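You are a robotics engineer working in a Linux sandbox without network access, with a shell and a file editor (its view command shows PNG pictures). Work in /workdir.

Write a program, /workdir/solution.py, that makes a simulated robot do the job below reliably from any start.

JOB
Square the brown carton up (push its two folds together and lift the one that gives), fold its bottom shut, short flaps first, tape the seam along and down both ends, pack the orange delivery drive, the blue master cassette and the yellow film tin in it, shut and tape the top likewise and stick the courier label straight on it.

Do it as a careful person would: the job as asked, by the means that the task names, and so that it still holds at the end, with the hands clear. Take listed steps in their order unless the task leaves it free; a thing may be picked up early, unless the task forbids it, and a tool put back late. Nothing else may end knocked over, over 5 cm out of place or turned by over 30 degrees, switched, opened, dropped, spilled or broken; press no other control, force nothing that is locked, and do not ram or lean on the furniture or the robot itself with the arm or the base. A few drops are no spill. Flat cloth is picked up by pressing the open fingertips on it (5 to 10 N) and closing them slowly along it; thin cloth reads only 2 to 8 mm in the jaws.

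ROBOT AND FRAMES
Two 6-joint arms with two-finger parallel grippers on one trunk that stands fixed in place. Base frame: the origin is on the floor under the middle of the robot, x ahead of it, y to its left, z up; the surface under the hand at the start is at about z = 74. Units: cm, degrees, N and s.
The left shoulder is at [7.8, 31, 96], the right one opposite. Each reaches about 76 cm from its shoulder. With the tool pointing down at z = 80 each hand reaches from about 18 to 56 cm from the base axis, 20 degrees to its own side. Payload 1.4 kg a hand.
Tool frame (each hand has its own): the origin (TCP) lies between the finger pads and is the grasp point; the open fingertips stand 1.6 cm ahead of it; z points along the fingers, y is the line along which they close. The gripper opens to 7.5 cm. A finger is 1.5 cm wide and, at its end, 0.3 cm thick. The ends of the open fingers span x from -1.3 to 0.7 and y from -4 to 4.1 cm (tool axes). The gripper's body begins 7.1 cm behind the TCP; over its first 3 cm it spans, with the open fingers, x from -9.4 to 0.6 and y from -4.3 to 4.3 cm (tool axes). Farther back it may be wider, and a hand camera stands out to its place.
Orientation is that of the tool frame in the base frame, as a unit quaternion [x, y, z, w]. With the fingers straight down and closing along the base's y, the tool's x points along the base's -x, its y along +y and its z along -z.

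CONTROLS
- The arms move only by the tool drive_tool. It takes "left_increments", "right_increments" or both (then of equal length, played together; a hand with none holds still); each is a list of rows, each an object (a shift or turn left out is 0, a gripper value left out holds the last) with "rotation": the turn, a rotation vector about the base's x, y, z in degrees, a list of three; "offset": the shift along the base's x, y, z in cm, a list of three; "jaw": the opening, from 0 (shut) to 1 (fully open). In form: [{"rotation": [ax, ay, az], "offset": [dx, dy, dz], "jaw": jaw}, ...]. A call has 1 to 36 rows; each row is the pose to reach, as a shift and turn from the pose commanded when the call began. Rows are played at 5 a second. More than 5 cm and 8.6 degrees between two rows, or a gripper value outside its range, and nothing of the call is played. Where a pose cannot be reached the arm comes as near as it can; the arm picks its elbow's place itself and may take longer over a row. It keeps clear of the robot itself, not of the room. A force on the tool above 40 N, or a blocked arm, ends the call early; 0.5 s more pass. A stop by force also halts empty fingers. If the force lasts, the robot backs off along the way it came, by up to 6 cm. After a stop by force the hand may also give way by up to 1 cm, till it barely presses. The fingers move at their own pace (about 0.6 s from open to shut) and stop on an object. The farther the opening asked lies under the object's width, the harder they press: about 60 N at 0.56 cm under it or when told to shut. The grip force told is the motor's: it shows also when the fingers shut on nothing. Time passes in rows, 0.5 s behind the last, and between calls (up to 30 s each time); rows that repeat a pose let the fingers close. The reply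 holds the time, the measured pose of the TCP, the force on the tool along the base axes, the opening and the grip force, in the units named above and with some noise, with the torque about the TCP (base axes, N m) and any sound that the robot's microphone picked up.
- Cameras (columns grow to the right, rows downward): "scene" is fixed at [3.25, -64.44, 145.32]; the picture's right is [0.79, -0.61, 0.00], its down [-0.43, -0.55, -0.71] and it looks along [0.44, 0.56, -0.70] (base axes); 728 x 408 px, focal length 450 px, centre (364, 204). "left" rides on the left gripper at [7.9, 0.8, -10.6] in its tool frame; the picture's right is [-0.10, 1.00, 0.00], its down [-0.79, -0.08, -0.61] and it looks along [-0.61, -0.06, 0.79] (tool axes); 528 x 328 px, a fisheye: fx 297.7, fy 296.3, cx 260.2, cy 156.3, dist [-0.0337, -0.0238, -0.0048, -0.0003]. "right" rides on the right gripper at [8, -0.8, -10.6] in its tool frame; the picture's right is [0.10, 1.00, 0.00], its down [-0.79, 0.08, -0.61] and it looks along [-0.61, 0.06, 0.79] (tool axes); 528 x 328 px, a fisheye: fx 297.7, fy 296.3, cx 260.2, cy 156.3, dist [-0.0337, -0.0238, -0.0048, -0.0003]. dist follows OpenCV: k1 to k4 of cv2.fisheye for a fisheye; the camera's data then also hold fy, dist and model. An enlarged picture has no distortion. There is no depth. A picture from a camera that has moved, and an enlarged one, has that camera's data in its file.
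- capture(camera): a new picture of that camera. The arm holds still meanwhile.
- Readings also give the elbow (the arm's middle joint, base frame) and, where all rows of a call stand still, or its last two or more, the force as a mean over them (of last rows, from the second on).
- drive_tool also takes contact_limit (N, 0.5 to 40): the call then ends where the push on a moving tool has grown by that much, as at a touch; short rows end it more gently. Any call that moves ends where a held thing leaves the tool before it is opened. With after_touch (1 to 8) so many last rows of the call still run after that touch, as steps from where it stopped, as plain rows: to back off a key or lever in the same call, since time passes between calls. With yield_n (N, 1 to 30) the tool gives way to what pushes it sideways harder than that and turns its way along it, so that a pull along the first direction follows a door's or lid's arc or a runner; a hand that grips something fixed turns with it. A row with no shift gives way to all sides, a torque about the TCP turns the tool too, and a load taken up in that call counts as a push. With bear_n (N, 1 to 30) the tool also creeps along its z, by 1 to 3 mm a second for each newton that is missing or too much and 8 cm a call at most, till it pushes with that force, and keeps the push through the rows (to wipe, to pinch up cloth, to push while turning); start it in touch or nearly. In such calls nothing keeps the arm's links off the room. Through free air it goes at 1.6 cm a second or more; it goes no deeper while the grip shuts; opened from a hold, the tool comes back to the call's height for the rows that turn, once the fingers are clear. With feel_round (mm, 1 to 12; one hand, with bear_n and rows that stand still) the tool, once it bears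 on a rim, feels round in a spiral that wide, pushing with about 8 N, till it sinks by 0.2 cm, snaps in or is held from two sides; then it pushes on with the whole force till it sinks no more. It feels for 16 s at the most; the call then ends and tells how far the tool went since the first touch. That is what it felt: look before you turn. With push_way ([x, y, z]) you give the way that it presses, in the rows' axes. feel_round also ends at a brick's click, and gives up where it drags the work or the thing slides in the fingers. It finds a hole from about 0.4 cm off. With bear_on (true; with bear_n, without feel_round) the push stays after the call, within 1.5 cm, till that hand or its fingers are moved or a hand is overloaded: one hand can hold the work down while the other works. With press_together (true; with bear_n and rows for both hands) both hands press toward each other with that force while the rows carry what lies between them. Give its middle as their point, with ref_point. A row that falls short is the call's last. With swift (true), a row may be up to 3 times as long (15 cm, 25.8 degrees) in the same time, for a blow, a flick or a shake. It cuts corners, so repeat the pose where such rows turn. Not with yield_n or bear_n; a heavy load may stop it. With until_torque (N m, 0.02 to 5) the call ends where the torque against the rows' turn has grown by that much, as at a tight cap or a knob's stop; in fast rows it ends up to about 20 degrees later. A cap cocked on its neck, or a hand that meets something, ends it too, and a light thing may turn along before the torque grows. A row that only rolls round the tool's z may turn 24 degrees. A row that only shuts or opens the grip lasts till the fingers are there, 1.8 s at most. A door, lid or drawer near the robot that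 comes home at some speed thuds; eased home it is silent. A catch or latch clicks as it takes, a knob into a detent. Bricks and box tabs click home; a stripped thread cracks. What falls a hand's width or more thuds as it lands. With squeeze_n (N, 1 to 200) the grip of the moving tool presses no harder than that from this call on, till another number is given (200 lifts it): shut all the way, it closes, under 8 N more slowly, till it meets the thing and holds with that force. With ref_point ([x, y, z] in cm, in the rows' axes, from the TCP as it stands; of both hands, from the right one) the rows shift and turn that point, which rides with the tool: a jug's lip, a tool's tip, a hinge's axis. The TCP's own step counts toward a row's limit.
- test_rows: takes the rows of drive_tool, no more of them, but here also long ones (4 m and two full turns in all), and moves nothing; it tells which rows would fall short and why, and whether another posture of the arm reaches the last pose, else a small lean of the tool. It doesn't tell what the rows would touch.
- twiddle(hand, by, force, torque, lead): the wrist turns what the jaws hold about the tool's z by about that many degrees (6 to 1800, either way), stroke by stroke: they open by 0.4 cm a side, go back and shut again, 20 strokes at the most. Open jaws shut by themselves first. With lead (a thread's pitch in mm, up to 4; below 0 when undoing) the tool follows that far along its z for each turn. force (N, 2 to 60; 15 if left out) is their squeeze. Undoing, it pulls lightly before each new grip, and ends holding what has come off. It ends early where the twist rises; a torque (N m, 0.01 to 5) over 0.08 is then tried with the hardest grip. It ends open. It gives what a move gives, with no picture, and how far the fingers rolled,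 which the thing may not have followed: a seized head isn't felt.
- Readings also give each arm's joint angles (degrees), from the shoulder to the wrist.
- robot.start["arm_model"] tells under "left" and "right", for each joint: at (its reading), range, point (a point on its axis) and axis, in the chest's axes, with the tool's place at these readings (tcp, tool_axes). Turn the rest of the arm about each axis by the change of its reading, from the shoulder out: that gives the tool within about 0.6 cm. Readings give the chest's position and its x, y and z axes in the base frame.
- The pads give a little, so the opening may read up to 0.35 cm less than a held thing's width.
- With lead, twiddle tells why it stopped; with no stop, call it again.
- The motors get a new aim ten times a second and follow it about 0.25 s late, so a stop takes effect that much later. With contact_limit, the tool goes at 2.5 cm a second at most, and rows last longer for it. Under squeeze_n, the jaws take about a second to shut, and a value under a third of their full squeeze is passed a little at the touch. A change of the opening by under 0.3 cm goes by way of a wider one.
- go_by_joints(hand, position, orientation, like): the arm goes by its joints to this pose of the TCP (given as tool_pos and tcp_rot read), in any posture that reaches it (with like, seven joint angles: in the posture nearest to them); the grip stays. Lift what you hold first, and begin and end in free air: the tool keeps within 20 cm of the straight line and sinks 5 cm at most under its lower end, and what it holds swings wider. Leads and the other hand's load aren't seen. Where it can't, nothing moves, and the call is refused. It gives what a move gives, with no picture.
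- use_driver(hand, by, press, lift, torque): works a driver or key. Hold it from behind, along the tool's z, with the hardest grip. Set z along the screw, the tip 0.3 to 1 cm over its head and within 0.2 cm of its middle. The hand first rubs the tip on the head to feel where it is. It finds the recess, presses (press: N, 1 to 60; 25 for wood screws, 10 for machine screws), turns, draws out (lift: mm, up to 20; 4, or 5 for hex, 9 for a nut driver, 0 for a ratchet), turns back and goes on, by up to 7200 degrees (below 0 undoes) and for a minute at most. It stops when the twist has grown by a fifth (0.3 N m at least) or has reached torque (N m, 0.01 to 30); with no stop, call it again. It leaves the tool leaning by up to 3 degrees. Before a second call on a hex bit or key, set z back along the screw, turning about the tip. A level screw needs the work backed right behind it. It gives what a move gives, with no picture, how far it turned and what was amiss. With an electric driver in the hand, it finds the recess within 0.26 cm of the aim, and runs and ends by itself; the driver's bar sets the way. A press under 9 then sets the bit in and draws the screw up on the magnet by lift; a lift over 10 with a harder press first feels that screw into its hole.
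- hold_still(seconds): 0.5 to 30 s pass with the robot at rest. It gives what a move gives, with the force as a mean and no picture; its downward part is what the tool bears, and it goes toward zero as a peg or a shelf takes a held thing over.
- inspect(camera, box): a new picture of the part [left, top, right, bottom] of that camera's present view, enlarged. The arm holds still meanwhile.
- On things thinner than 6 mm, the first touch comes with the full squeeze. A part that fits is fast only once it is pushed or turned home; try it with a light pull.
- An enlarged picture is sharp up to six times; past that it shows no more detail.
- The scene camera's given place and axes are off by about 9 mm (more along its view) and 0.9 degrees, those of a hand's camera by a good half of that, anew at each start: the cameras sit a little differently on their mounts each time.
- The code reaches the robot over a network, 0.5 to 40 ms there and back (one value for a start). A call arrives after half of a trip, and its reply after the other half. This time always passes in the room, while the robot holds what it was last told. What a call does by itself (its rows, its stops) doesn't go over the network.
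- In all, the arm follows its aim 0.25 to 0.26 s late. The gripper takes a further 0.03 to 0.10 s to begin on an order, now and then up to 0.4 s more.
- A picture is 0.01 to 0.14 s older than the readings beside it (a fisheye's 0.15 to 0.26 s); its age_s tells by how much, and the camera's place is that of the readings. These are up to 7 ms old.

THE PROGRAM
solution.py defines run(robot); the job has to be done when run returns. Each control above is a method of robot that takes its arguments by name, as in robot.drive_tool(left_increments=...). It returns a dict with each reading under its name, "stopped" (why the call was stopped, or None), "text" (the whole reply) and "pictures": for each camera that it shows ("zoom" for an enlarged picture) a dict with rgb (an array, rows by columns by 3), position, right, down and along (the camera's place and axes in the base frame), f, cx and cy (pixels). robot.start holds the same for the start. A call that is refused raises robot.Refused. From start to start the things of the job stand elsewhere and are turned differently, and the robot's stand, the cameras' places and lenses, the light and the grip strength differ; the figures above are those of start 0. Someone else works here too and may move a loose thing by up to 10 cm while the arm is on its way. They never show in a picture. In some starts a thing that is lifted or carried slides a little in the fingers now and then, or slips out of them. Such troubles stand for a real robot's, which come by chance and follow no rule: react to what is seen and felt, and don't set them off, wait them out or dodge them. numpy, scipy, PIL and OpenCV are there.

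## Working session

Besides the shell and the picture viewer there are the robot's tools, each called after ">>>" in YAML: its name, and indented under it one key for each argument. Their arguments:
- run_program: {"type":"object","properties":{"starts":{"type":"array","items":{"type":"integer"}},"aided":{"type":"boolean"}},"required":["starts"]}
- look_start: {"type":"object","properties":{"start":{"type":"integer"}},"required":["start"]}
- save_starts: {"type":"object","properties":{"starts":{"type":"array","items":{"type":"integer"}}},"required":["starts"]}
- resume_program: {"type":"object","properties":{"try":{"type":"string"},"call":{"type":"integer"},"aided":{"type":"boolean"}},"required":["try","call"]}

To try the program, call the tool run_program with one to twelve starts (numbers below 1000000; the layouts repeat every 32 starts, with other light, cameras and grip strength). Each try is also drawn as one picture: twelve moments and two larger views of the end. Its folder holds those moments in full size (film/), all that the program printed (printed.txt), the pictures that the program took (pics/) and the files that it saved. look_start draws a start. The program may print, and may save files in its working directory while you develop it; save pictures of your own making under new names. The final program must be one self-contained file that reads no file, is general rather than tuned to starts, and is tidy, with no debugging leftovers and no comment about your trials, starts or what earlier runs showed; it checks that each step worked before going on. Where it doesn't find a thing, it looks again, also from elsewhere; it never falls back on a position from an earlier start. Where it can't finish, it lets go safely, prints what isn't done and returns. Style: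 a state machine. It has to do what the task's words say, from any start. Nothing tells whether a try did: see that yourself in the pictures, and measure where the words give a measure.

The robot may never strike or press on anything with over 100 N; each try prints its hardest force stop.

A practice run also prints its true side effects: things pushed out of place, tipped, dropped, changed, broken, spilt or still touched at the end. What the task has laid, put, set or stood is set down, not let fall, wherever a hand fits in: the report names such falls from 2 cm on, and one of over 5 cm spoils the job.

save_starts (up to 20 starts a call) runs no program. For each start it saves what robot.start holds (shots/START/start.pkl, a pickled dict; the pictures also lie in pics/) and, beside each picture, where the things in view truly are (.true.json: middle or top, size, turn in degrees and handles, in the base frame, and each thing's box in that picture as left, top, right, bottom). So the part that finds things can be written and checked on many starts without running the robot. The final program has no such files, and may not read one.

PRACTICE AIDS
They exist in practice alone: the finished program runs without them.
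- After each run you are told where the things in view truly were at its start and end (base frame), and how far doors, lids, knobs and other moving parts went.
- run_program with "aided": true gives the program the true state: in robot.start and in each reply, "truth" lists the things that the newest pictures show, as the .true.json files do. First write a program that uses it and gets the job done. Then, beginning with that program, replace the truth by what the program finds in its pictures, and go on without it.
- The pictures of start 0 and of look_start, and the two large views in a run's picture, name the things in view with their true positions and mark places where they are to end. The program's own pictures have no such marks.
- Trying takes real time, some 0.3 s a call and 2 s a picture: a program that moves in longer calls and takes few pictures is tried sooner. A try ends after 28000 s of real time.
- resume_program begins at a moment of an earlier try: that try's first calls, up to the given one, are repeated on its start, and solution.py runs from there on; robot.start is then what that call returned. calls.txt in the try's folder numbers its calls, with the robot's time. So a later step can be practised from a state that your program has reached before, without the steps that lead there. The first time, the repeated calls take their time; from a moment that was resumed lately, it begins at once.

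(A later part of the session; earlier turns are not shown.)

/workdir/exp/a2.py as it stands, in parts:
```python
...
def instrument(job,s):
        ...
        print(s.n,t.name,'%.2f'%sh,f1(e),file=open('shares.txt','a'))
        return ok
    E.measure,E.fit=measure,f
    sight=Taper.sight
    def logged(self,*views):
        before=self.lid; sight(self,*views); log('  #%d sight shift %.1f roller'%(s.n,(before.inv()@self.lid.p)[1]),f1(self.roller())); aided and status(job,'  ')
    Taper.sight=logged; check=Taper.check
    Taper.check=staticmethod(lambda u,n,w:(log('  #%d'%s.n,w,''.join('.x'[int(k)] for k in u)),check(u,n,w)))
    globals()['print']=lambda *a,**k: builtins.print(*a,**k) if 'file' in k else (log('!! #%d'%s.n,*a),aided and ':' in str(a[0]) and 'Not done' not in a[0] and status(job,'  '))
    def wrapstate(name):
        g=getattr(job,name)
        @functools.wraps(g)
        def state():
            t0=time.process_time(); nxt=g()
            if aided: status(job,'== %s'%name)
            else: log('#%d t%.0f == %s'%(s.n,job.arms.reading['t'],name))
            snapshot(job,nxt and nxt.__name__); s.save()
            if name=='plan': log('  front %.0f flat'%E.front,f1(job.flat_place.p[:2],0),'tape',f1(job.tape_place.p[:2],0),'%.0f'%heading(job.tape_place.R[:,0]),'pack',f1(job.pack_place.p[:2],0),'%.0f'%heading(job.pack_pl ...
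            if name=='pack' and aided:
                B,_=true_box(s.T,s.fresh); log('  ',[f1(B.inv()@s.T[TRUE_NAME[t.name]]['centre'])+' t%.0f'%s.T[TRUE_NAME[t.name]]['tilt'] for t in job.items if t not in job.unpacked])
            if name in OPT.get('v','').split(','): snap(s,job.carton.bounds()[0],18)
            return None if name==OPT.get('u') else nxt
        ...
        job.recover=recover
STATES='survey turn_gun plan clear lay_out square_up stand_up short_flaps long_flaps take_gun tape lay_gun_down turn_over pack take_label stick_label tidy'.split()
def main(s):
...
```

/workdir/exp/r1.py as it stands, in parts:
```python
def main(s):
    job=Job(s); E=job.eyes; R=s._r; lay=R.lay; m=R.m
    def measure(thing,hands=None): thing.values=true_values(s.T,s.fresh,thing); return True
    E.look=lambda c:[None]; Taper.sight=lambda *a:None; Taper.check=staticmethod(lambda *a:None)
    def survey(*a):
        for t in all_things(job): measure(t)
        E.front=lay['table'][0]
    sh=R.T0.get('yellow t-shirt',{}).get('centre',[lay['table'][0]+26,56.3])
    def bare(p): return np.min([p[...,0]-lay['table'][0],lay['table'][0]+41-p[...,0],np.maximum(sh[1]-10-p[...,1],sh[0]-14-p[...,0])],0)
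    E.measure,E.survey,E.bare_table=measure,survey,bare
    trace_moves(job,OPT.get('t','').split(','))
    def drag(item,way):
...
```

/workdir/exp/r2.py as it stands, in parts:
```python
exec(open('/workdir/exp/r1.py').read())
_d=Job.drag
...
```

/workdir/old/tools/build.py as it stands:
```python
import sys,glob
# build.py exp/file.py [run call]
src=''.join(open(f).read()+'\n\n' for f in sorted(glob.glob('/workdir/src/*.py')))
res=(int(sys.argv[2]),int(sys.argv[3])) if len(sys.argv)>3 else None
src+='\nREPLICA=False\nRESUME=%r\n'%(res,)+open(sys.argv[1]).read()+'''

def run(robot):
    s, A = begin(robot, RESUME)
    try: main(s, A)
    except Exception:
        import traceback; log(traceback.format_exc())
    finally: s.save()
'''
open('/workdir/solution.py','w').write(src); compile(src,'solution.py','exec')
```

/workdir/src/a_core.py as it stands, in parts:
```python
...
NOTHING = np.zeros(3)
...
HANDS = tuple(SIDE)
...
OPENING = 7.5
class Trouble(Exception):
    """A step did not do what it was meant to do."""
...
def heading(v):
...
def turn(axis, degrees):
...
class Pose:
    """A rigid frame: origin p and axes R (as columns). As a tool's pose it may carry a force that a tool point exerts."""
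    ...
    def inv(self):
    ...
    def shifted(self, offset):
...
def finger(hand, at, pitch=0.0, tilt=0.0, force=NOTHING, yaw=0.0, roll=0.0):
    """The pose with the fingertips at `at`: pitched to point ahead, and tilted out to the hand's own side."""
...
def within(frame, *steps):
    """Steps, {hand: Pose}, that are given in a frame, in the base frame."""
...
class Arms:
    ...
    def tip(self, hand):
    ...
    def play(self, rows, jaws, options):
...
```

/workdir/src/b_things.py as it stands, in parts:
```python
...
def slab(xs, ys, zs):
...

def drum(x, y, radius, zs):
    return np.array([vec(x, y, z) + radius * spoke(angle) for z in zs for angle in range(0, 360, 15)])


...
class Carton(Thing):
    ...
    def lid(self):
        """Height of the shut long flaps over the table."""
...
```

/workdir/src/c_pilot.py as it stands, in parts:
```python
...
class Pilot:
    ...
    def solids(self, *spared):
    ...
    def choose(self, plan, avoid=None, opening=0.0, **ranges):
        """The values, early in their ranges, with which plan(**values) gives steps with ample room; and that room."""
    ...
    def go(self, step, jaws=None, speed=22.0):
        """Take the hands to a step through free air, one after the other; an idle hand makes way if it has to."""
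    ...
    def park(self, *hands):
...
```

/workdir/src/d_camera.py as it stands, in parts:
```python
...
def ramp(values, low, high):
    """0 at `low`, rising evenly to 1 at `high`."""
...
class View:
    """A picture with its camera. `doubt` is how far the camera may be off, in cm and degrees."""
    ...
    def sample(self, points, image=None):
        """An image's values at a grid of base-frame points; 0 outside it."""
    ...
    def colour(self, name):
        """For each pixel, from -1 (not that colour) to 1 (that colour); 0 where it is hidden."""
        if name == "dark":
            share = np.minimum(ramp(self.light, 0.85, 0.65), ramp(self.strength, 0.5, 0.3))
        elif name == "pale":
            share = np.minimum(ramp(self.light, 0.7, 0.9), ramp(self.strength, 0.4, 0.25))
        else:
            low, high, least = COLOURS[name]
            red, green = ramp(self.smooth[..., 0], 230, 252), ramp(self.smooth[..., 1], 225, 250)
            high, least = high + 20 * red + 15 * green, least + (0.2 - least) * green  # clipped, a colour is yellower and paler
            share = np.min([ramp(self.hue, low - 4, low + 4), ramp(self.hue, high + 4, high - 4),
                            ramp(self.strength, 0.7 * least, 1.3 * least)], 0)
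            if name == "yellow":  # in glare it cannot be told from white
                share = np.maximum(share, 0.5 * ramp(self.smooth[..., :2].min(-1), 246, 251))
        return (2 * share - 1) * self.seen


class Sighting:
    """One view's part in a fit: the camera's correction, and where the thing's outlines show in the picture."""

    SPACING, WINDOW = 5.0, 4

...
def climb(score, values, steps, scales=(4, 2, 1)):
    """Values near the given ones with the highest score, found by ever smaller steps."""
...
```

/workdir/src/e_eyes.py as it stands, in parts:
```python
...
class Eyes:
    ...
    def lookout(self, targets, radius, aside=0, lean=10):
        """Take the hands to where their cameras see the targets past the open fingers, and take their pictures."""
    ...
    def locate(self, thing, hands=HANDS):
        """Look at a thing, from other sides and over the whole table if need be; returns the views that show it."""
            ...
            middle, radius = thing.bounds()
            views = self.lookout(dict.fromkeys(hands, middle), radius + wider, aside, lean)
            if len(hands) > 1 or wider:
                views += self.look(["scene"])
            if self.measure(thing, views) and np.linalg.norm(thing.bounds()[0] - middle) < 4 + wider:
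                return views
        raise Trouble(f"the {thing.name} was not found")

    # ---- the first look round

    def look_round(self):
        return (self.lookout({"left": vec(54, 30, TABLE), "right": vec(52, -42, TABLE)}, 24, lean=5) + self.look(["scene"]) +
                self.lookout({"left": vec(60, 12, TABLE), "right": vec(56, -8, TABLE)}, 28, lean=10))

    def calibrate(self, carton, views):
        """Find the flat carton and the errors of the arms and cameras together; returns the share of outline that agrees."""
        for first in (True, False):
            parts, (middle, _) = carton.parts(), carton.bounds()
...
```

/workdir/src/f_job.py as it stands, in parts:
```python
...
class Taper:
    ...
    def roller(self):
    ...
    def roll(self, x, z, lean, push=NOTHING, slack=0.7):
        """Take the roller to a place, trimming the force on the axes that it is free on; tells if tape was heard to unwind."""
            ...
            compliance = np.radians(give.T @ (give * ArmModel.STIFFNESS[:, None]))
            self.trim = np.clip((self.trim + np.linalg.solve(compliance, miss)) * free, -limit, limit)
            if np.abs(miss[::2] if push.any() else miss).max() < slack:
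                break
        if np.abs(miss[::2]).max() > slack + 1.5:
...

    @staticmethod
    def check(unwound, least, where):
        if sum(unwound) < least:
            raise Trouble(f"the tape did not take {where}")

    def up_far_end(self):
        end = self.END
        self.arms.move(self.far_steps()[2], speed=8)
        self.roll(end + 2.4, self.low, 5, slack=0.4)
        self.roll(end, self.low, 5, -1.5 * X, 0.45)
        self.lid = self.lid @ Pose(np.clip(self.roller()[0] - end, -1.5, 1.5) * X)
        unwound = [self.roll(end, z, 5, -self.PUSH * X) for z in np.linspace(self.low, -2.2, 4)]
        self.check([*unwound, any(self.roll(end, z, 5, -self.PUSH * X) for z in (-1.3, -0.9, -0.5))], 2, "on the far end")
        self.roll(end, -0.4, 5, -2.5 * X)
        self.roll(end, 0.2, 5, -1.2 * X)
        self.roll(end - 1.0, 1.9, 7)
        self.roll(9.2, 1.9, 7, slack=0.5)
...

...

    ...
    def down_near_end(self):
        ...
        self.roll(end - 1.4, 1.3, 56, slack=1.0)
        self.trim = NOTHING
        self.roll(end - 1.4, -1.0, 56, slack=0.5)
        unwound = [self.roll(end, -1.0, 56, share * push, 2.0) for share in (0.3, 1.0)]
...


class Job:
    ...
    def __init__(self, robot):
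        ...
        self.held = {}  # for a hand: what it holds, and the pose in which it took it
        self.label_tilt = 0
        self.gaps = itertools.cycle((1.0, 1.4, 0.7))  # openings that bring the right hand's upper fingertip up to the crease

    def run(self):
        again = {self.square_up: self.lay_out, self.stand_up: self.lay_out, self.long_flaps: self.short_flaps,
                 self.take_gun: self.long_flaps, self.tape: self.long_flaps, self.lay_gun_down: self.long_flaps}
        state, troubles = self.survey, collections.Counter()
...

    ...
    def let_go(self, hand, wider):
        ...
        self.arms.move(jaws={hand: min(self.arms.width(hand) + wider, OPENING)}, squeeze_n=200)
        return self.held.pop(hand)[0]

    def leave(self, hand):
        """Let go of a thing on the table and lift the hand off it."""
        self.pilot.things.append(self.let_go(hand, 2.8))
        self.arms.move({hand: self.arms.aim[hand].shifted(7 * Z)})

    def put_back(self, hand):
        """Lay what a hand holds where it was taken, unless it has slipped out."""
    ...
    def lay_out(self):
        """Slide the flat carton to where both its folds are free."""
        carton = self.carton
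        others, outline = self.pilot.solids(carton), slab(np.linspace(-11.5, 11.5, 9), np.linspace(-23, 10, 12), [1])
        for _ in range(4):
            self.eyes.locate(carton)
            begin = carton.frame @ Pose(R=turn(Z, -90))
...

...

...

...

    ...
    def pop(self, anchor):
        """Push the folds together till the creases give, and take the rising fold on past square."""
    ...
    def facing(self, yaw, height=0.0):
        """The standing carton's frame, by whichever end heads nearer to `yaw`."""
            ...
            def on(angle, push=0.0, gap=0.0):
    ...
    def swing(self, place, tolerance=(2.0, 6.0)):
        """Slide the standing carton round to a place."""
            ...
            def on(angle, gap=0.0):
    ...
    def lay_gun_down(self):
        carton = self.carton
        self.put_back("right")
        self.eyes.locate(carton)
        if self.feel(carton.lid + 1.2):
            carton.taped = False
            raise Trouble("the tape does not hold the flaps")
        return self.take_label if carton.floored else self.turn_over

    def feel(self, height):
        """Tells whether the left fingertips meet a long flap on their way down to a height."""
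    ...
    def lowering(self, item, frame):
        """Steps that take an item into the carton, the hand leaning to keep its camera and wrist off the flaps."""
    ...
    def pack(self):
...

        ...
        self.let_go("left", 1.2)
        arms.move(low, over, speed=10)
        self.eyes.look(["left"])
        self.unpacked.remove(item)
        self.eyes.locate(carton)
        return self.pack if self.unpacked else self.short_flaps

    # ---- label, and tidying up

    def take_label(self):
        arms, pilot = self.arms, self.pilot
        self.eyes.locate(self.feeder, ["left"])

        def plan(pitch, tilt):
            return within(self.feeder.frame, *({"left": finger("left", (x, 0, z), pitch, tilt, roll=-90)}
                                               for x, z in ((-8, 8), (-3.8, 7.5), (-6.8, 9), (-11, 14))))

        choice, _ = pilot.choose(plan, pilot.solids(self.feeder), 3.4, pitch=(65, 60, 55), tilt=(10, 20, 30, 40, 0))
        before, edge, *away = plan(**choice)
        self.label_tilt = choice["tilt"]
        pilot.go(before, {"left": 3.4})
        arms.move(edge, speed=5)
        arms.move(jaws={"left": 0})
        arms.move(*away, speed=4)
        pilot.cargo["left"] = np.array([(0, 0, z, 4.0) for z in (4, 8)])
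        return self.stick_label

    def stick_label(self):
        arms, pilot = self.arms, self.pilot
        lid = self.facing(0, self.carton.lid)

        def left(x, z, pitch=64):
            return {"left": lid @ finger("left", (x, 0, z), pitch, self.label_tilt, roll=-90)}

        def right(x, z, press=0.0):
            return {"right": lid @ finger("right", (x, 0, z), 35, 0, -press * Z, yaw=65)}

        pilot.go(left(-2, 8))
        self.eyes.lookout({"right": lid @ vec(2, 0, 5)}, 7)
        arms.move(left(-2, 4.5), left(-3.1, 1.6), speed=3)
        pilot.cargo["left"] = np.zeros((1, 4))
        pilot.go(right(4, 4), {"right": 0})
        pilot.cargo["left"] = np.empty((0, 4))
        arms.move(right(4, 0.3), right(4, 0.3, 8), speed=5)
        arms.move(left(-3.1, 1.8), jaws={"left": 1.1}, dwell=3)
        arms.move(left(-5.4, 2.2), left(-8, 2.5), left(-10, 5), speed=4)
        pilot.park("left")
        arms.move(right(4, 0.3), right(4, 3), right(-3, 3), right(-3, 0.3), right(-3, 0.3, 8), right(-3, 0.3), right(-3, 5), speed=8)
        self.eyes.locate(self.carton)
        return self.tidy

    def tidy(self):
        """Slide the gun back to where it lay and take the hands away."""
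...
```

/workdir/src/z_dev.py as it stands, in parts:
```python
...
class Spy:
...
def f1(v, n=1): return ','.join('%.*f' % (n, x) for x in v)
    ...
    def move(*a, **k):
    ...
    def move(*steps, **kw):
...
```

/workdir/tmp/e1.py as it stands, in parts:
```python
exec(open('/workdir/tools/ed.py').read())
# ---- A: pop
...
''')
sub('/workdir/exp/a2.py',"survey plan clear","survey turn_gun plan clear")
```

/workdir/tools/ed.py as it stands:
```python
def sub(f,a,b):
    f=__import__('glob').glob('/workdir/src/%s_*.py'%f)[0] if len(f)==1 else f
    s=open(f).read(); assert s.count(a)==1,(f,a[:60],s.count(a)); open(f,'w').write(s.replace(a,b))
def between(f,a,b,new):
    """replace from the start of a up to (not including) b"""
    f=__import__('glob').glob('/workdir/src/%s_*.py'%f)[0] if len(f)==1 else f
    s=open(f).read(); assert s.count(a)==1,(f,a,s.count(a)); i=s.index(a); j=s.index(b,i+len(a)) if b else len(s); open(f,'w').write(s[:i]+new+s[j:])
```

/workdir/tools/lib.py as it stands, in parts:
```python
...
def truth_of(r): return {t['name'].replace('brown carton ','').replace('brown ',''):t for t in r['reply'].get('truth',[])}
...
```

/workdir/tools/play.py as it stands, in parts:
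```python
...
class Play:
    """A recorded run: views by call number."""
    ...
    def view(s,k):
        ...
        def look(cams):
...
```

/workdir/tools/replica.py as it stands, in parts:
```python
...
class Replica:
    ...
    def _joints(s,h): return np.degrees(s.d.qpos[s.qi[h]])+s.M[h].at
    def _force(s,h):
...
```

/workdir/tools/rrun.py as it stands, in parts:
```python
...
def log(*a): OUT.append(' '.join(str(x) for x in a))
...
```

View /workdir/tmp/a.png

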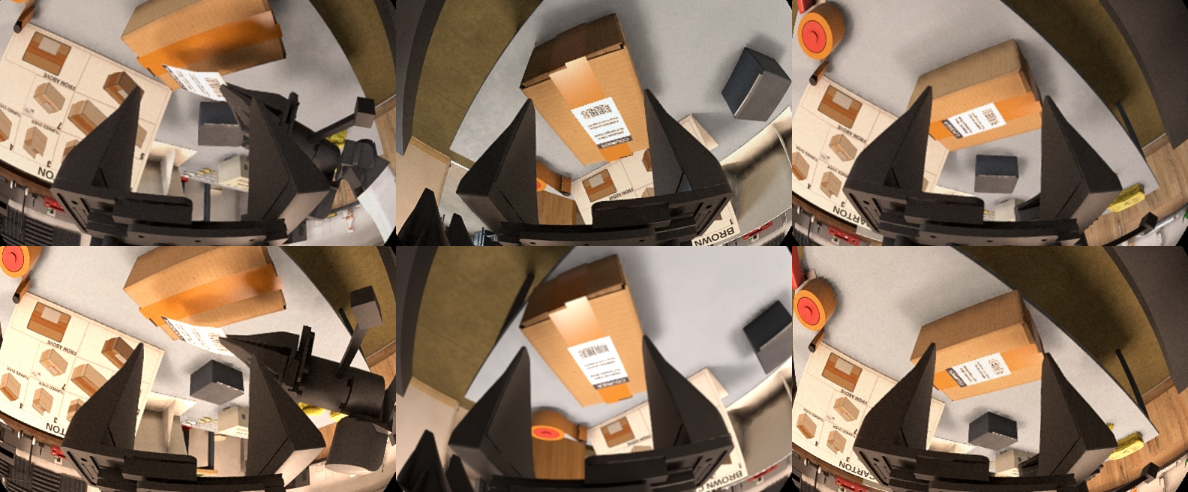

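```bash
cd /workdir && cat > tmp/e2.py <<'EOF'
exec(open('/workdir/tools/ed.py').read())
sub('d','''        return (2 * share - 1) * self.seen

''','''        return (2 * share - 1) * self.seen

    def area(self, colour, frame, length, width):
        """How many square cm of a rectangle round a frame's origin show a colour."""
        return length * width * (self.sample(frame @ sheet(length, width), self.colour(colour)) > 0).mean()

''')
sub('b','''def drum(x''','''def sheet(length, width):
    """A grid of points on a rectangle round the origin."""
    steps = np.linspace(-0.5, 0.5, 60)
    return slab(length * steps, width * steps, [0]).reshape(60, 60, 3)


def drum(x''')
sub('e','''    # ---- the first look round
''','''    @staticmethod
    def find_label(views, frame):
        """How well the colourless label stands out from the carton near a frame, from -1 to 1, and its yaw in the frame."""
        grid = sheet(12, 8)
        template = np.clip(4 * (np.abs(grid) - (5, 2.8, 1)).max(-1), -1, 1)
        colours = [(2 * ramp(view.strength, 0.2, 0.4) - 1) * view.seen for view in views]

        def match(values):
            points = frame @ Pose((*values[:2], 0), turn(Z, values[2])) @ grid
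            return np.mean([template * view.sample(points, colour) for view, colour in zip(views, colours)])

        values = climb(match, np.zeros(3), np.diag((0.15, 0.15, 0.7)))
        return match(values), values[2]

    # ---- the first look round
''')
sub('f','''        arms.move(low, over, speed=10)
        self.eyes.look(["left"])
        self.unpacked.remove(item)
        self.eyes.locate(carton)
        return self.pack if self.unpacked else self.short_flaps
''','''        arms.move(low, over, speed=10)
        return self.look_inside

    def look_inside(self):
        """See whether the item lies in the carton; if not, it is fetched again."""
        item, frame = self.unpacked[0], self.facing(heading(self.pack_place.R[:, 0]))
        self.pilot.go(self.lowering(item, frame)[0], {"left": OPENING})
        (view,) = self.eyes.look(["left"])
        if all(view.area(colour, frame.shifted((2.7 + item.layer) * Z), 18, 11) > 2 for colour in item.patches):
            self.unpacked.remove(item)
            item.values = None
        self.eyes.locate(self.carton)
        return self.pack if self.unpacked else self.short_flaps
''')
between('f','''    def take_label(self):''','''    def tidy(self):''','''    def take_label(self):
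        """Pinch the label's free end and peel it off the feeder."""
        arms, pilot, feeder = self.arms, self.pilot, self.feeder
        self.swing(self.tape_place, (4.0, 10.0))
        self.eyes.locate(feeder, ["left"])

        def plan(pitch, tilt):
            return within(feeder.frame, *({"left": finger("left", (x, 0, z), pitch, tilt, roll=-90)}
                                          for x, z in ((-8, 8), (-3.8, 7.5), (-6.8, 9), (-11, 14))))

        choice, _ = pilot.choose(plan, pilot.solids(feeder), 3.4, pitch=(65, 60, 55), tilt=(10, 20, 30, 40, 0))
        before, edge, *away = plan(**choice)
        self.label_tilt, self.label_skew = choice["tilt"], 0.0
        pilot.go(before, {"left": 3.4})
        arms.move(edge, speed=5)
        arms.move(jaws={"left": 0})
        arms.move(*away, speed=4)
        (behind,) = self.eyes.look(["left"])
        pilot.cargo["left"] = np.array([(0, 0, z, 4.0) for z in (4, 8)])
        pilot.go(self.offering(-2, -4.5, 8))
        label = Pose(arms.tip("left"), self.facing(0).R @ turn(Y, 36)) @ Pose(3.9 * X)
        match, skew = self.eyes.find_label(self.eyes.lookout({"right": label.p}, 7, lean=0), label)
        if match < 0.25 and behind.area("pale", feeder.frame @ Pose((0.9, 0, 7.5)), 5, 5) > 10:
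            pilot.cargo["left"] = np.empty((0, 4))
            raise Trouble("the label stayed on its feeder")
        if match > 0.45:
            self.label_skew = skew - np.clip(skew, -3, 3)
        return self.stick_label

    def offering(self, x, y, z):
        """The step that holds the label, sloping down along the seam, at a place over the lid."""
        pose = finger("left", (x, y, z), 64, self.label_tilt, yaw=-self.label_skew, roll=-90)
        return {"left": self.facing(0, self.carton.lid) @ pose}

    def stick_label(self):
        """Lay the label's far end on the lid, hold it there with the right hand, slip the left one out and press it on."""
        arms, pilot, left = self.arms, self.pilot, self.offering

        def right(x, z, press=0.0):
            return {"right": self.facing(0, self.carton.lid) @ finger("right", (x, 0, z), 35, 0, -press * Z, yaw=65)}

        arms.move(left(-2, 0, 8))
        arms.move(left(-2, 0, 4.5), left(-3.1, 0, 1.6), speed=3)
        pilot.cargo["left"] = np.zeros((1, 4))
        pilot.go(right(4, 4), {"right": 0})
        pilot.cargo["left"] = np.empty((0, 4))
        arms.move(right(4, 0.3), right(4, 0.3, 8), speed=5)
        arms.move(left(-3.1, 0, 1.8), jaws={"left": 1.1}, dwell=3)
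        arms.move(left(-5.4, 0, 2.2), left(-8, 0, 2.5), left(-10, 0, 5), speed=4)
        pilot.park("left")
        arms.move(right(4, 0.3), right(4, 3), right(-3, 3), right(-3, 0.3), right(-3, 0.3, 8), right(-3, 0.3), right(-3, 5), speed=8)
        return self.check_label

    def check_label(self):
        views = self.eyes.locate(self.carton)
        match, skew = max(self.eyes.find_label([view], self.facing(0, self.carton.lid)) for view in views)
        if match < 0.25 or abs(skew) > 8:
            print("Not done: the label does not lie straight on the lid.")
        return self.tidy

''')
sub('f','self.label_tilt = 0\n','self.label_tilt = self.label_skew = 0.0\n')
sub('f','''self.lay_gun_down: self.long_flaps}''','''self.pack: self.look_inside,
                 self.stick_label: self.check_label}''')
sub('f','''        if self.feel(carton.lid + 1.2):
            carton.taped = False
            raise Trouble("the tape does not hold the flaps")
''','''        return self.check_tape

    def check_tape(self):
        carton = self.carton
        self.eyes.locate(carton)
        if self.feel(carton.lid + 1.2):
            carton.taped = False
            raise Trouble("the tape does not hold the flaps")
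''')
sub('f','''        carton = self.carton
        self.put_back("right")
        self.eyes.locate(carton)
''','''        self.put_back("right")
''')
sub('f','''self.stick_label: self.check_label}''','''self.lay_gun_down: self.check_tape, self.check_tape: self.long_flaps, self.stick_label: self.check_label}''')
# held things are simply left out of the solids
sub('f','''        self.pilot.things.append(self.let_go(hand, 2.8))''','''        self.let_go(hand, 2.8)''')
sub('f','''        return self.held.pop(hand)[0]''','''        self.pilot.things.append(self.held.pop(hand)[0])''')
sub('/workdir/exp/a2.py',"lay_gun_down turn_over pack take_label stick_label","lay_gun_down check_tape turn_over pack look_inside take_label stick_label check_label")
sub('/workdir/exp/a2.py',"if name=='pack' and aided","if name=='look_inside' and aided and not job.unpacked")
sub('/workdir/exp/a2.py',"    globals()['print']","""    fl=E.find_label; E.find_label=lambda *a:(lambda r:(log('  #%d label %.2f skew %.1f'%(s.n,*r)),r)[1])(fl(*a))
    ar=View.area; View.area=lambda v,c,*a:(lambda r:(print(s.n,'area',c,'%.1f'%r,file=open('shares.txt','a')),r)[1])(ar(v,c,*a))
    pu=job.arms.push
    def push(*a):
        import sys; r=pu(*a)
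        if sys._getframe(1).f_code.co_name=='feel': print(s.n,'feel',f1(r),file=open('shares.txt','a'))
        return r
    job.arms.push=push
    globals()['print']""")
sub('/workdir/exp/r1.py',"E.look=lambda c:[None];","V=type('V',(),dict(area=lambda *a:9)); E.look=lambda c:[V()]; E.find_label=lambda *a:(1,0);")
EOF
python3 tmp/e2.py && cat > tmp/s4.py <<'EOF'
exec(open('/workdir/tools/play.py').read())
for st,k in((9,491),(4,556)):
    P=Play(71,st); sh=[j for j in P.shots if j>=k][:4]; job=P.job
    P.state(k); v=P.view(k); label = Pose(P.A.tip("left"), job.facing(0).R @ turn(Y, 36)) @ Pose(3.9 * X)
    print(job.eyes.find_label([v],label),label.inv()@truth_of(P.rec[k])['courier label']['centre'])
    P.state(sh[-1])
    for j in sh[1:]: print('  ',job.eyes.find_label([P.view(j)],job.facing(0,job.carton.lid)))
EOF
python3 tmp/s4.py; (timeout 560 python3 tools/rrun.py exp/r1.py 4 2>&1 | grep -v HIT | cut -c1-150 | tail -32)
```

```text
(np.float64(0.46361367644248225), np.float64(6.3)) [ 0.01  0.77 -0.22]
   (np.float64(0.8980152914400042), np.float64(2.8))
   (np.float64(0.8626916674668483), np.float64(2.8))
   (np.float64(0.5664784109377408), np.float64(7.7))
(np.float64(0.5085196767661145), np.float64(4.899999999999999)) [0.22 0.76 0.32]
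   (np.float64(0.8955830613907756), np.float64(0.7))
   (np.float64(0.8466013309453805), np.float64(0.0))
   (np.float64(0.8606830671882982), np.float64(1.4))
#5 t8 == survey cpu1 L[14.4,8.7,8.8] F0,1,0 w7.5|  box 46.4,-7.4,74.6 y4 r0 p90 th2
  ROOM -8.9 turn_gun.plan {'yaw': 3.0, 'nearer': 0, 'aside': -38.0}
#14 t19 == turn_gun cpu1 L[14.7,8.9,9.0] F0,0,-0 w7.5|  box 46.4,-7.4,74.6 y4 r0 p90 th2
#14 t19 == plan cpu0 L[14.7,8.9,9.0] F0,0,-0 w7.5|  box 46.4,-7.4,74.6 y4 r0 p90 th2
  flat 44.0,-3.0 tape 44.0,-5.0 -28 pack 43.0,8.0 60
#20 t23 == clear cpu1  box 46.4,-7.4,74.6 y4 r0 p90 th2
   ['40,47', '49,41', '50,31']
#27 t36 == lay_out cpu1  box 45.2,-9.1,74.6 y1 r0 p90 th2
#30 t38 == square_up cpu0 L[11.8,17.6,-12.0] F0,-0,-0 w7.5| R[-9.6,14.4,-17.1] F0,-0,0 w7.5|  box 45.2,-7.2,79.0 y1 r0 p90 th45
#38 t61 == stand_up cpu2 L[13.9,10.7,8.2] F0,0,0 w7.5| R[-7.5,17.1,8.3] F-0,-0,-0 w7.5|  box 44.1,-2.2,85.4 y14 r0 p-180 th82 bot 34/20/-2/0
#45 t77 == short_flaps cpu1 L[14.6,11.0,8.3] F0,0,0 w7.5| R[-4.6,10.7,7.2] F-0,0,0 w7.5|  box 44.2,-2.1,85.4 y13 r0 p-180 th87 bot 88/88/0/0
#61 t105 == long_flaps cpu2 L[-4.5,0.0,0.4] F0,0,-22 w3.6| R[-0.2,-9.8,5.8] F-0,-2,1 w-0.1|  box 44.3,-5.0,85.4 y62 r-0 p-180 th87 bot 90/90/90/90
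#67 t115 == take_gun cpu1 L[-4.5,0.0,0.4] F0,0,-22 w3.6|  true 36.9,-16.8,-3.8 a93|  box 44.3,-5.0,85.4 y62 r-0 p-180 th87 bot 90/90/90/90
  #67 LACK 19 tape right
#138 t190 == taped cpu7 L[0.8,4.8,4.2] F-0,-0,-0 w-0.1| R[-16.1,0.7,-3.3] F0.1,0.1,-1.1 w2.1|  true -16.2,0.4,-3.2 a33|  box 44.7,-5.0,85.4 y63 r-0 p-
  #139 LACK 14 put_back right
#144 t205 == lay_gun_down cpu2  box 44.7,-5.0,85.4 y63 r-0 p-180 th87 bot 89/89/86/86
#149 t216 == check_tape cpu1 L[0.0,2.9,7.4] F-0,0,-0 w-0.1| R[-8.7,-14.6,4.0] F-0,-0,0 w7.5|  box 44.7,-5.0,85.4 y63 r-0 p-180 th87 bot 89/89/86/86
#159 t241 == turn_over cpu4 L[0.2,3.1,10.3] F-0,0,-0 w-0.1| R[-15.4,-8.9,10.3] F-0,0,0 w7.5|  box 46.0,-5.1,79.3 y-90 r0 p3 th87 bot 89/89/86/86
#181 t278 == pack cpu3 L[3.6,-0.5,9.6] F-0,0,0 w6.8|  box 43.2,7.3,79.3 y-31 r-0 p3 th87 bot 89/89/86/86
   []
#184 t283 == look_inside cpu1 L[0.1,15.0,13.0] F-0,0,0 w7.5| R[-16.4,4.7,10.3] F0,-0,-0 w7.5|  box 43.2,7.3,79.3 y-31 r-0 p3 th87 bot 89/89/86/86
#197 t306 == pack cpu2 L[-5.6,-1.1,9.6] F0,0,0 w6.9|  box 43.2,7.3,79.3 y-31 r0 p3 th87 bot 89/89/87/87
   ['3.3,-1.4,-3.3 t6']
#200 t311 == look_inside cpu1 L[0.3,14.3,13.0] F-0,0,0 w7.5| R[-16.4,4.3,10.3] F0,-0,-0 w7.5|  box 43.2,7.3,79.3 y-31 r0 p3 th87 bot 89/89/87/87
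#213 t331 == pack cpu2 L[2.5,-1.1,9.6] F-0,0,1 w6.5|  box 43.2,7.3,79.3 y-31 r0 p3 th87 bot 89/89/87/87
   ['3.3,-1.5,-3.3 t6', '-6.2,-1.4,-3.2 t3']
#216 t337 == look_inside cpu1 L[0.1,14.4,13.0] F-0,0,0 w7.5| R[-16.4,4.3,10.3] F0,-0,-0 w7.5|  box 43.2,7.3,79.3 y-31 r0 p3 th87 bot 89/89/87/87
#223 t354 == short_flaps cpu3 L[0.2,14.4,13.0] F0,0,-0 w7.5| R[-16.1,3.9,10.5] F0,0,-1 w7.5|  box 43.2,7.3,79.3 y-31 r0 p3 th87 bot 89/89/87/87 top 86
#239 t384 == long_flaps cpu4 L[-4.4,0.0,0.4] F-0,-0,-21 w3.6| R[0.1,-10.0,6.3] F-0,-1,1 w-0.1|  box 44.9,-4.0,79.0 y-117 r0 p-0 th88 bot 89/89/89/89 t
#245 t395 == take_gun cpu1 L[-4.5,0.0,0.4] F-0,-0,-21 w3.6|  true 36.9,-18.8,2.7 a93|  box 44.9,-4.0,79.0 y-117 r0 p-0 th88 bot 89/89/89/89 top 89/90/
! Trouble('the tape gun is held up') ['taped:24', 'tape:685', 'down_near_end:115', 'roll:70']
```

```bash
cd /workdir && sed -n 113,116p src/f_job.py; cat tools/rrun.py | head -30; (timeout 560 python3 tools/rrun.py exp/r1.py -t=roll 4 2>&1 | cut -c1-130 | tail -22)
```

```text
        unwound += [self.roll(end, -2.5, 56, 0.3 * push, 1.0)]
        for z in np.linspace(-2.6, -5.6, 6):
            unwound += [self.roll(end, z, 56, push, 1.0)]
            if self.roller()[2] < (self.low + 0.2 if sum(unwound) > 2 else -4.9):
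# rrun.py exp.py start[:seed[:err]] ... [-q] [k=v]
import sys; exec(open('/workdir/tools/replica.py').read())
os.chdir('/workdir/tmp'); quiet='-q' in sys.argv; PAR={a.split('=')[0]:float(a.split('=')[1]) for a in sys.argv if '=' in a and a[0]!='-'}; OPT={a[1:].split('=')[0]:a.split('=')[1] for a in sys.argv if '=' in a and a[0]=='-'}
OUT=[]
def log(*a): OUT.append(' '.join(str(x) for x in a))
def snap(s,c,cm=22,az=-150,el=25):
    if not quiet: s._r.view(c,az,el,span=cm*1.2)
RESUME=None; REPLICA=True
exec(compile(open('/workdir/'+sys.argv[1]).read(),sys.argv[1],'exec'))
def one(a):
    OUT.clear(); v=a.split(':'); R=Replica(int(v[0]),int(v[1]) if len(v)>1 else 0,float(v[2]) if len(v)>2 else float(len(v)>1),**PAR)
    s=Spy(R)
    try: main(s)
    except Exception as e:
        import traceback; log('!',repr(e),['%s:%d'%(f.name,f.lineno) for f in traceback.extract_tb(sys.exc_info()[2])[3:]])
    if R.frames: mont(R.frames,'/workdir/tmp/a.png',cols=min(4,len(R.frames)))
    return '\n'.join(['== %s %s'%(a,' '.join('%s %.3g'%kv for kv in R.P.items()))]+OUT) if not quiet else a+' '+' ; '.join(l.strip() for l in OUT if l.startswith('!') or 'stopped' in l or ('-h' in sys.argv and 'HIT' in l) or 'ROOM' in l)
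import multiprocessing as mp
with mp.Pool(2) as p:
    for o in p.imap(one,[a for a in sys.argv[2:] if a[0].isdigit()]): print(o,flush=True)
#310 t463 roll L[1.0,3.3,0.4] F1,-1,-21 w-0.1| R[-11.7,0.3,-2.7] F9.3,2.4,-6.4 w2.1|  true -11.8,0.0,-2.7 a57|  box 45.0,-4.0,79.0
  #311 HIT gun_nose|right wall 6.6
#311 t464 roll L[1.0,3.3,0.4] F0,-1,-21 w-0.1| R[-11.7,0.3,-2.7] F9.0,2.1,-6.3 w2.1|  true -11.8,0.0,-2.7 a57|  box 45.0,-4.0,79.0
  #312 HIT gun_nose|right wall 7.0
#312 t464 roll L[1.0,3.3,0.4] F0,-1,-21 w-0.1| R[-11.7,0.4,-2.7] F8.7,1.9,-6.2 w2.1|  true -11.8,0.0,-2.7 a57|  box 45.0,-4.1,79.0
  #313 HIT gun_nose|right wall 9.2
#313 t465 roll L[1.0,3.3,0.4] F0,-1,-21 w-0.1| R[-11.7,0.5,-2.7] F10.0,2.9,-7.4 w2.1|  true -11.8,0.1,-2.8 a57|  box 45.0,-4.0,79.
  #314 HIT gun_nose|right wall 7.3
#314 t466 roll L[1.0,3.3,0.4] F0,-1,-21 w-0.1| R[-11.7,0.5,-2.7] F9.6,2.5,-7.3 w2.1|  true -11.8,0.1,-2.8 a57|  box 45.0,-4.1,79.0
  #315 HIT gun_nose|right wall 7.7
#315 t467 roll L[1.0,3.3,0.4] F0,-1,-21 w-0.1| R[-11.7,0.5,-2.7] F9.3,2.2,-7.2 w2.1|  true -11.8,0.1,-2.8 a57|  box 45.0,-4.1,79.0
  #316 HIT gun_nose|right wall 7.7
#316 t467 roll L[1.0,3.3,0.4] F0,-1,-21 w-0.1| R[-11.7,0.5,-2.7] F9.0,1.9,-7.1 w2.1|  true -11.8,0.1,-2.8 a57|  box 45.0,-4.1,79.0
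  #317 HIT gun_nose|right wall 10.2
#317 t468 roll L[1.0,3.3,0.4] F0,-1,-21 w-0.1| R[-11.7,0.6,-2.8] F10.3,2.9,-8.4 w2.1|  true -11.8,0.2,-2.8 a57|  box 45.0,-4.1,79.
  #318 HIT gun_nose|right wall 8.3
#318 t469 roll L[1.0,3.3,0.4] F0,-1,-21 w-0.1| R[-11.7,0.7,-2.8] F9.9,2.6,-8.3 w2.1|  true -11.8,0.2,-2.8 a57|  box 45.1,-4.1,79.0
  #319 HIT gun_nose|right wall 8.2
#319 t469 roll L[0.9,3.3,0.4] F0,-1,-21 w-0.1| R[-11.7,0.7,-2.8] F9.5,2.2,-8.1 w2.1|  true -11.8,0.2,-2.8 a58|  box 45.1,-4.1,79.0
  #320 HIT gun_nose|right wall 8.2
#320 t470 roll L[0.9,3.3,0.4] F0,-1,-21 w-0.1| R[-11.7,0.7,-2.8] F9.2,1.9,-8.0 w2.1|  true -11.8,0.2,-2.8 a58|  box 45.1,-4.1,79.0
! Trouble('the tape gun is held up') ['taped:24', 'tape:685', 'down_near_end:115', 'roll:70']
```

```bash
cd /workdir && cat > tmp/e3.py <<'EOF'
exec(open('/workdir/tools/ed.py').read())
between('f','''        self.trim = NOTHING
        self.roll(end - 1.4, -1.0, 56, slack=0.5)''','''            if self.roller()[2] < (self.low''','''        unwound = []
        for z in (-1.0, *np.linspace(-2.6, -5.6, 6)):
            if z > -3 or self.roller()[2] > z + 1.7:
                self.trim = NOTHING
                self.roll(end - 1.2, self.roller()[2], 56, slack=3.0)
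                self.roll(end - 1.2, z, 56, slack=0.5)
                unwound += [self.roll(end, z, 56, 0.3 * push, 2.0)]
            unwound += [self.roll(end, z, 56, push, 2.0 if z > -2 else 1.0)]
''')
sub('f','np.clip(skew, -3, 3)','np.clip(skew, -4, 4)')
EOF
python3 tmp/e3.py && python3 tools/build.py exp/a2.py -r=4
(timeout 560 python3 tools/rrun.py exp/r1.py -q 4 6 2>&1 | cut -c1-400)
```

```text
4 ROOM -8.9 turn_gun.plan {'yaw': 3.0, 'nearer': 0, 'aside': -38.0} ; #353 stopped: force stop right q[-25.  45.  92.  23.  67. -48.] ; ! Trouble('force stop right q[-25.  45.  92.  23.  67. -48.]') ['tidy:839', 'slide_gun:637', 'move:159', 'move:269', 'play:285']
6 #10 stopped: force stop right q[-11.  28. 125.  -1.  79. -18.] ; ! Trouble('force stop right q[-11.  28. 125.  -1.  79. -18.]') ['turn_gun:243', 'slide_gun:637', 'move:159', 'move:269', 'play:285']
```

```bash
cd /workdir && (timeout 560 python3 tools/rrun.py exp/r1.py -u=turn_gun 0 1 2 3 5 6 7 8 9 10 11 2>&1 | grep -v "== survey\|== turn\|ROOM -" | cut -c1-200); python3 - <<'EOF'
import json,glob
for st in range(12):
    T=json.load(open(glob.glob('/workdir/shots/%d/pics/000_scene.true.json'%st)[0])); T=T if isinstance(T,list) else T.get('things',T)
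    print(st,[(t['name'][-8:],[round(x) for x in t['centre'][:2]],t.get('yaw')) for t in T if 'centre' in t and t['centre'][1]<-25 and 'carton' not in t['name']])
EOF
```

```text
== 0 mu 1.15 tor 0.001 fr 1.15 crease 1.02 mass 0.07 mut 0.425
! done t18 n14
== 1 mu 1.15 tor 0.001 fr 1.15 crease 1.02 mass 0.07 mut 0.425
! done t19 n14
== 2 mu 1.15 tor 0.001 fr 1.15 crease 1.02 mass 0.07 mut 0.425
! done t19 n14
== 3 mu 1.15 tor 0.001 fr 1.15 crease 1.02 mass 0.07 mut 0.425
  #1 LACK 9 lookout left
! done t19 n14
== 5 mu 1.15 tor 0.001 fr 1.15 crease 1.02 mass 0.07 mut 0.425
! done t19 n14
== 6 mu 1.15 tor 0.001 fr 1.15 crease 1.02 mass 0.07 mut 0.425
  #10 stopped: force stop right q[-11.  28. 125.  -1.  79. -18.]
! Trouble('force stop right q[-11.  28. 125.  -1.  79. -18.]') ['turn_gun:243', 'slide_gun:637', 'move:159', 'move:269', 'play:285']
== 7 mu 1.15 tor 0.001 fr 1.15 crease 1.02 mass 0.07 mut 0.425
  #1 LACK 11 lookout left
! done t19 n14
== 8 mu 1.15 tor 0.001 fr 1.15 crease 1.02 mass 0.07 mut 0.425
! done t20 n14
== 9 mu 1.15 tor 0.001 fr 1.15 crease 1.02 mass 0.07 mut 0.425
! done t18 n14
== 10 mu 1.15 tor 0.001 fr 1.15 crease 1.02 mass 0.07 mut 0.425
! done t19 n14
== 11 mu 1.15 tor 0.001 fr 1.15 crease 1.02 mass 0.07 mut 0.425
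! done t19 n14
0 []
1 []
2 []
3 []
4 []
5 [('tape gun', [48, -37], 1.0)]
6 [('tape gun', [50, -32], 6.0)]
7 []
8 []
9 []
10 [('tape gun', [46, -45], 0.0)]
11 []
```

```bash
cd /workdir && grep -n "force stop" -B12 tools/replica.py | cut -c1-260
```

```text
113-            for a,b in zip(P[h],P[h][1:]):
114-                if a.gap(b)[0]>5 or a.gap(b)[1]>8.6 or n>36: raise s.Refused('row too long %s'%(a.gap(b),))
115-        for i in range(n):
116-            q={}
117-            for h in rows:
118-                q[h],miss=s.M[h].solve(P[h][i+1],2.0); s.cmd[h]=P[h][i+1]; s.jaw[h]=rows[h][i].get('jaw',s.jaw[h])
119-                if miss>3 and h not in text: text+='\n%s hand out of reach row %d %s'%(h,i,q[h].round())
120-                if body_gap(s.M[h],q[h])<0 and 'BODY' not in text: text+='\nBODY %s row %d'%(h,i)
121-            s._run(max(0.2,max(np.abs(q[h]-s.q[h]).max() for h in q)/90),q)
122-            for h in rows:
123-                if np.linalg.norm(s._force(h)[:3])>40:
124-                    for g in HANDS: s.q[g]=s._joints(g); s.cmd[g]=s.M[g].chain(s.q[g])[0]
125:                    s._run(0.5,{}); return s._reply('force stop %s q%s'%(h,s.q[h].round()),text)
```

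```bash
cd /workdir && cp tools/replica.py tmp/replica_bak.py && python3 - <<'EOF'
exec(open('/workdir/tools/ed.py').read())
sub('/workdir/tools/replica.py',"                    for g in HANDS: s.q[g]=s._joints(g);","                    text+='\\nSTOP row %d F%s %s'%(i,s._force(h)[:3].round(),{(s.m.geom(c.geom1).name or s.m.body(s.m.geom_bodyid[c.geom1]).name,s.m.geom(c.geom2).name or s.m.body(s.m.geom_bodyid[c.geom2]).name) for c in s.d.contact if c.pos[1]<-.25})\n                    for g in HANDS: s.q[g]=s._joints(g);")
EOF
(timeout 560 python3 tools/rrun.py exp/r1.py -u=turn_gun -room=9 6 2>&1 | grep  "STOP\|turn_gun" | cut -c1-500)
```

```text
  ROOM 1.5 turn_gun.plan {'yaw': 40, 'nearer': 0, 'aside': -40.0}
  #10 STOP row 0 F[-12.  20.  50.] {('table', 'gun_heel'), ('right_fingerppad', 'gun_handle'), ('back wall', 'right wall'), ('right_fingernpad', 'gun_handle')}
! Trouble('force stop right q[-11.  28. 125.  -1.  79. -18.]') ['turn_gun:243', 'slide_gun:637', 'move:159', 'move:269', 'play:285']
```

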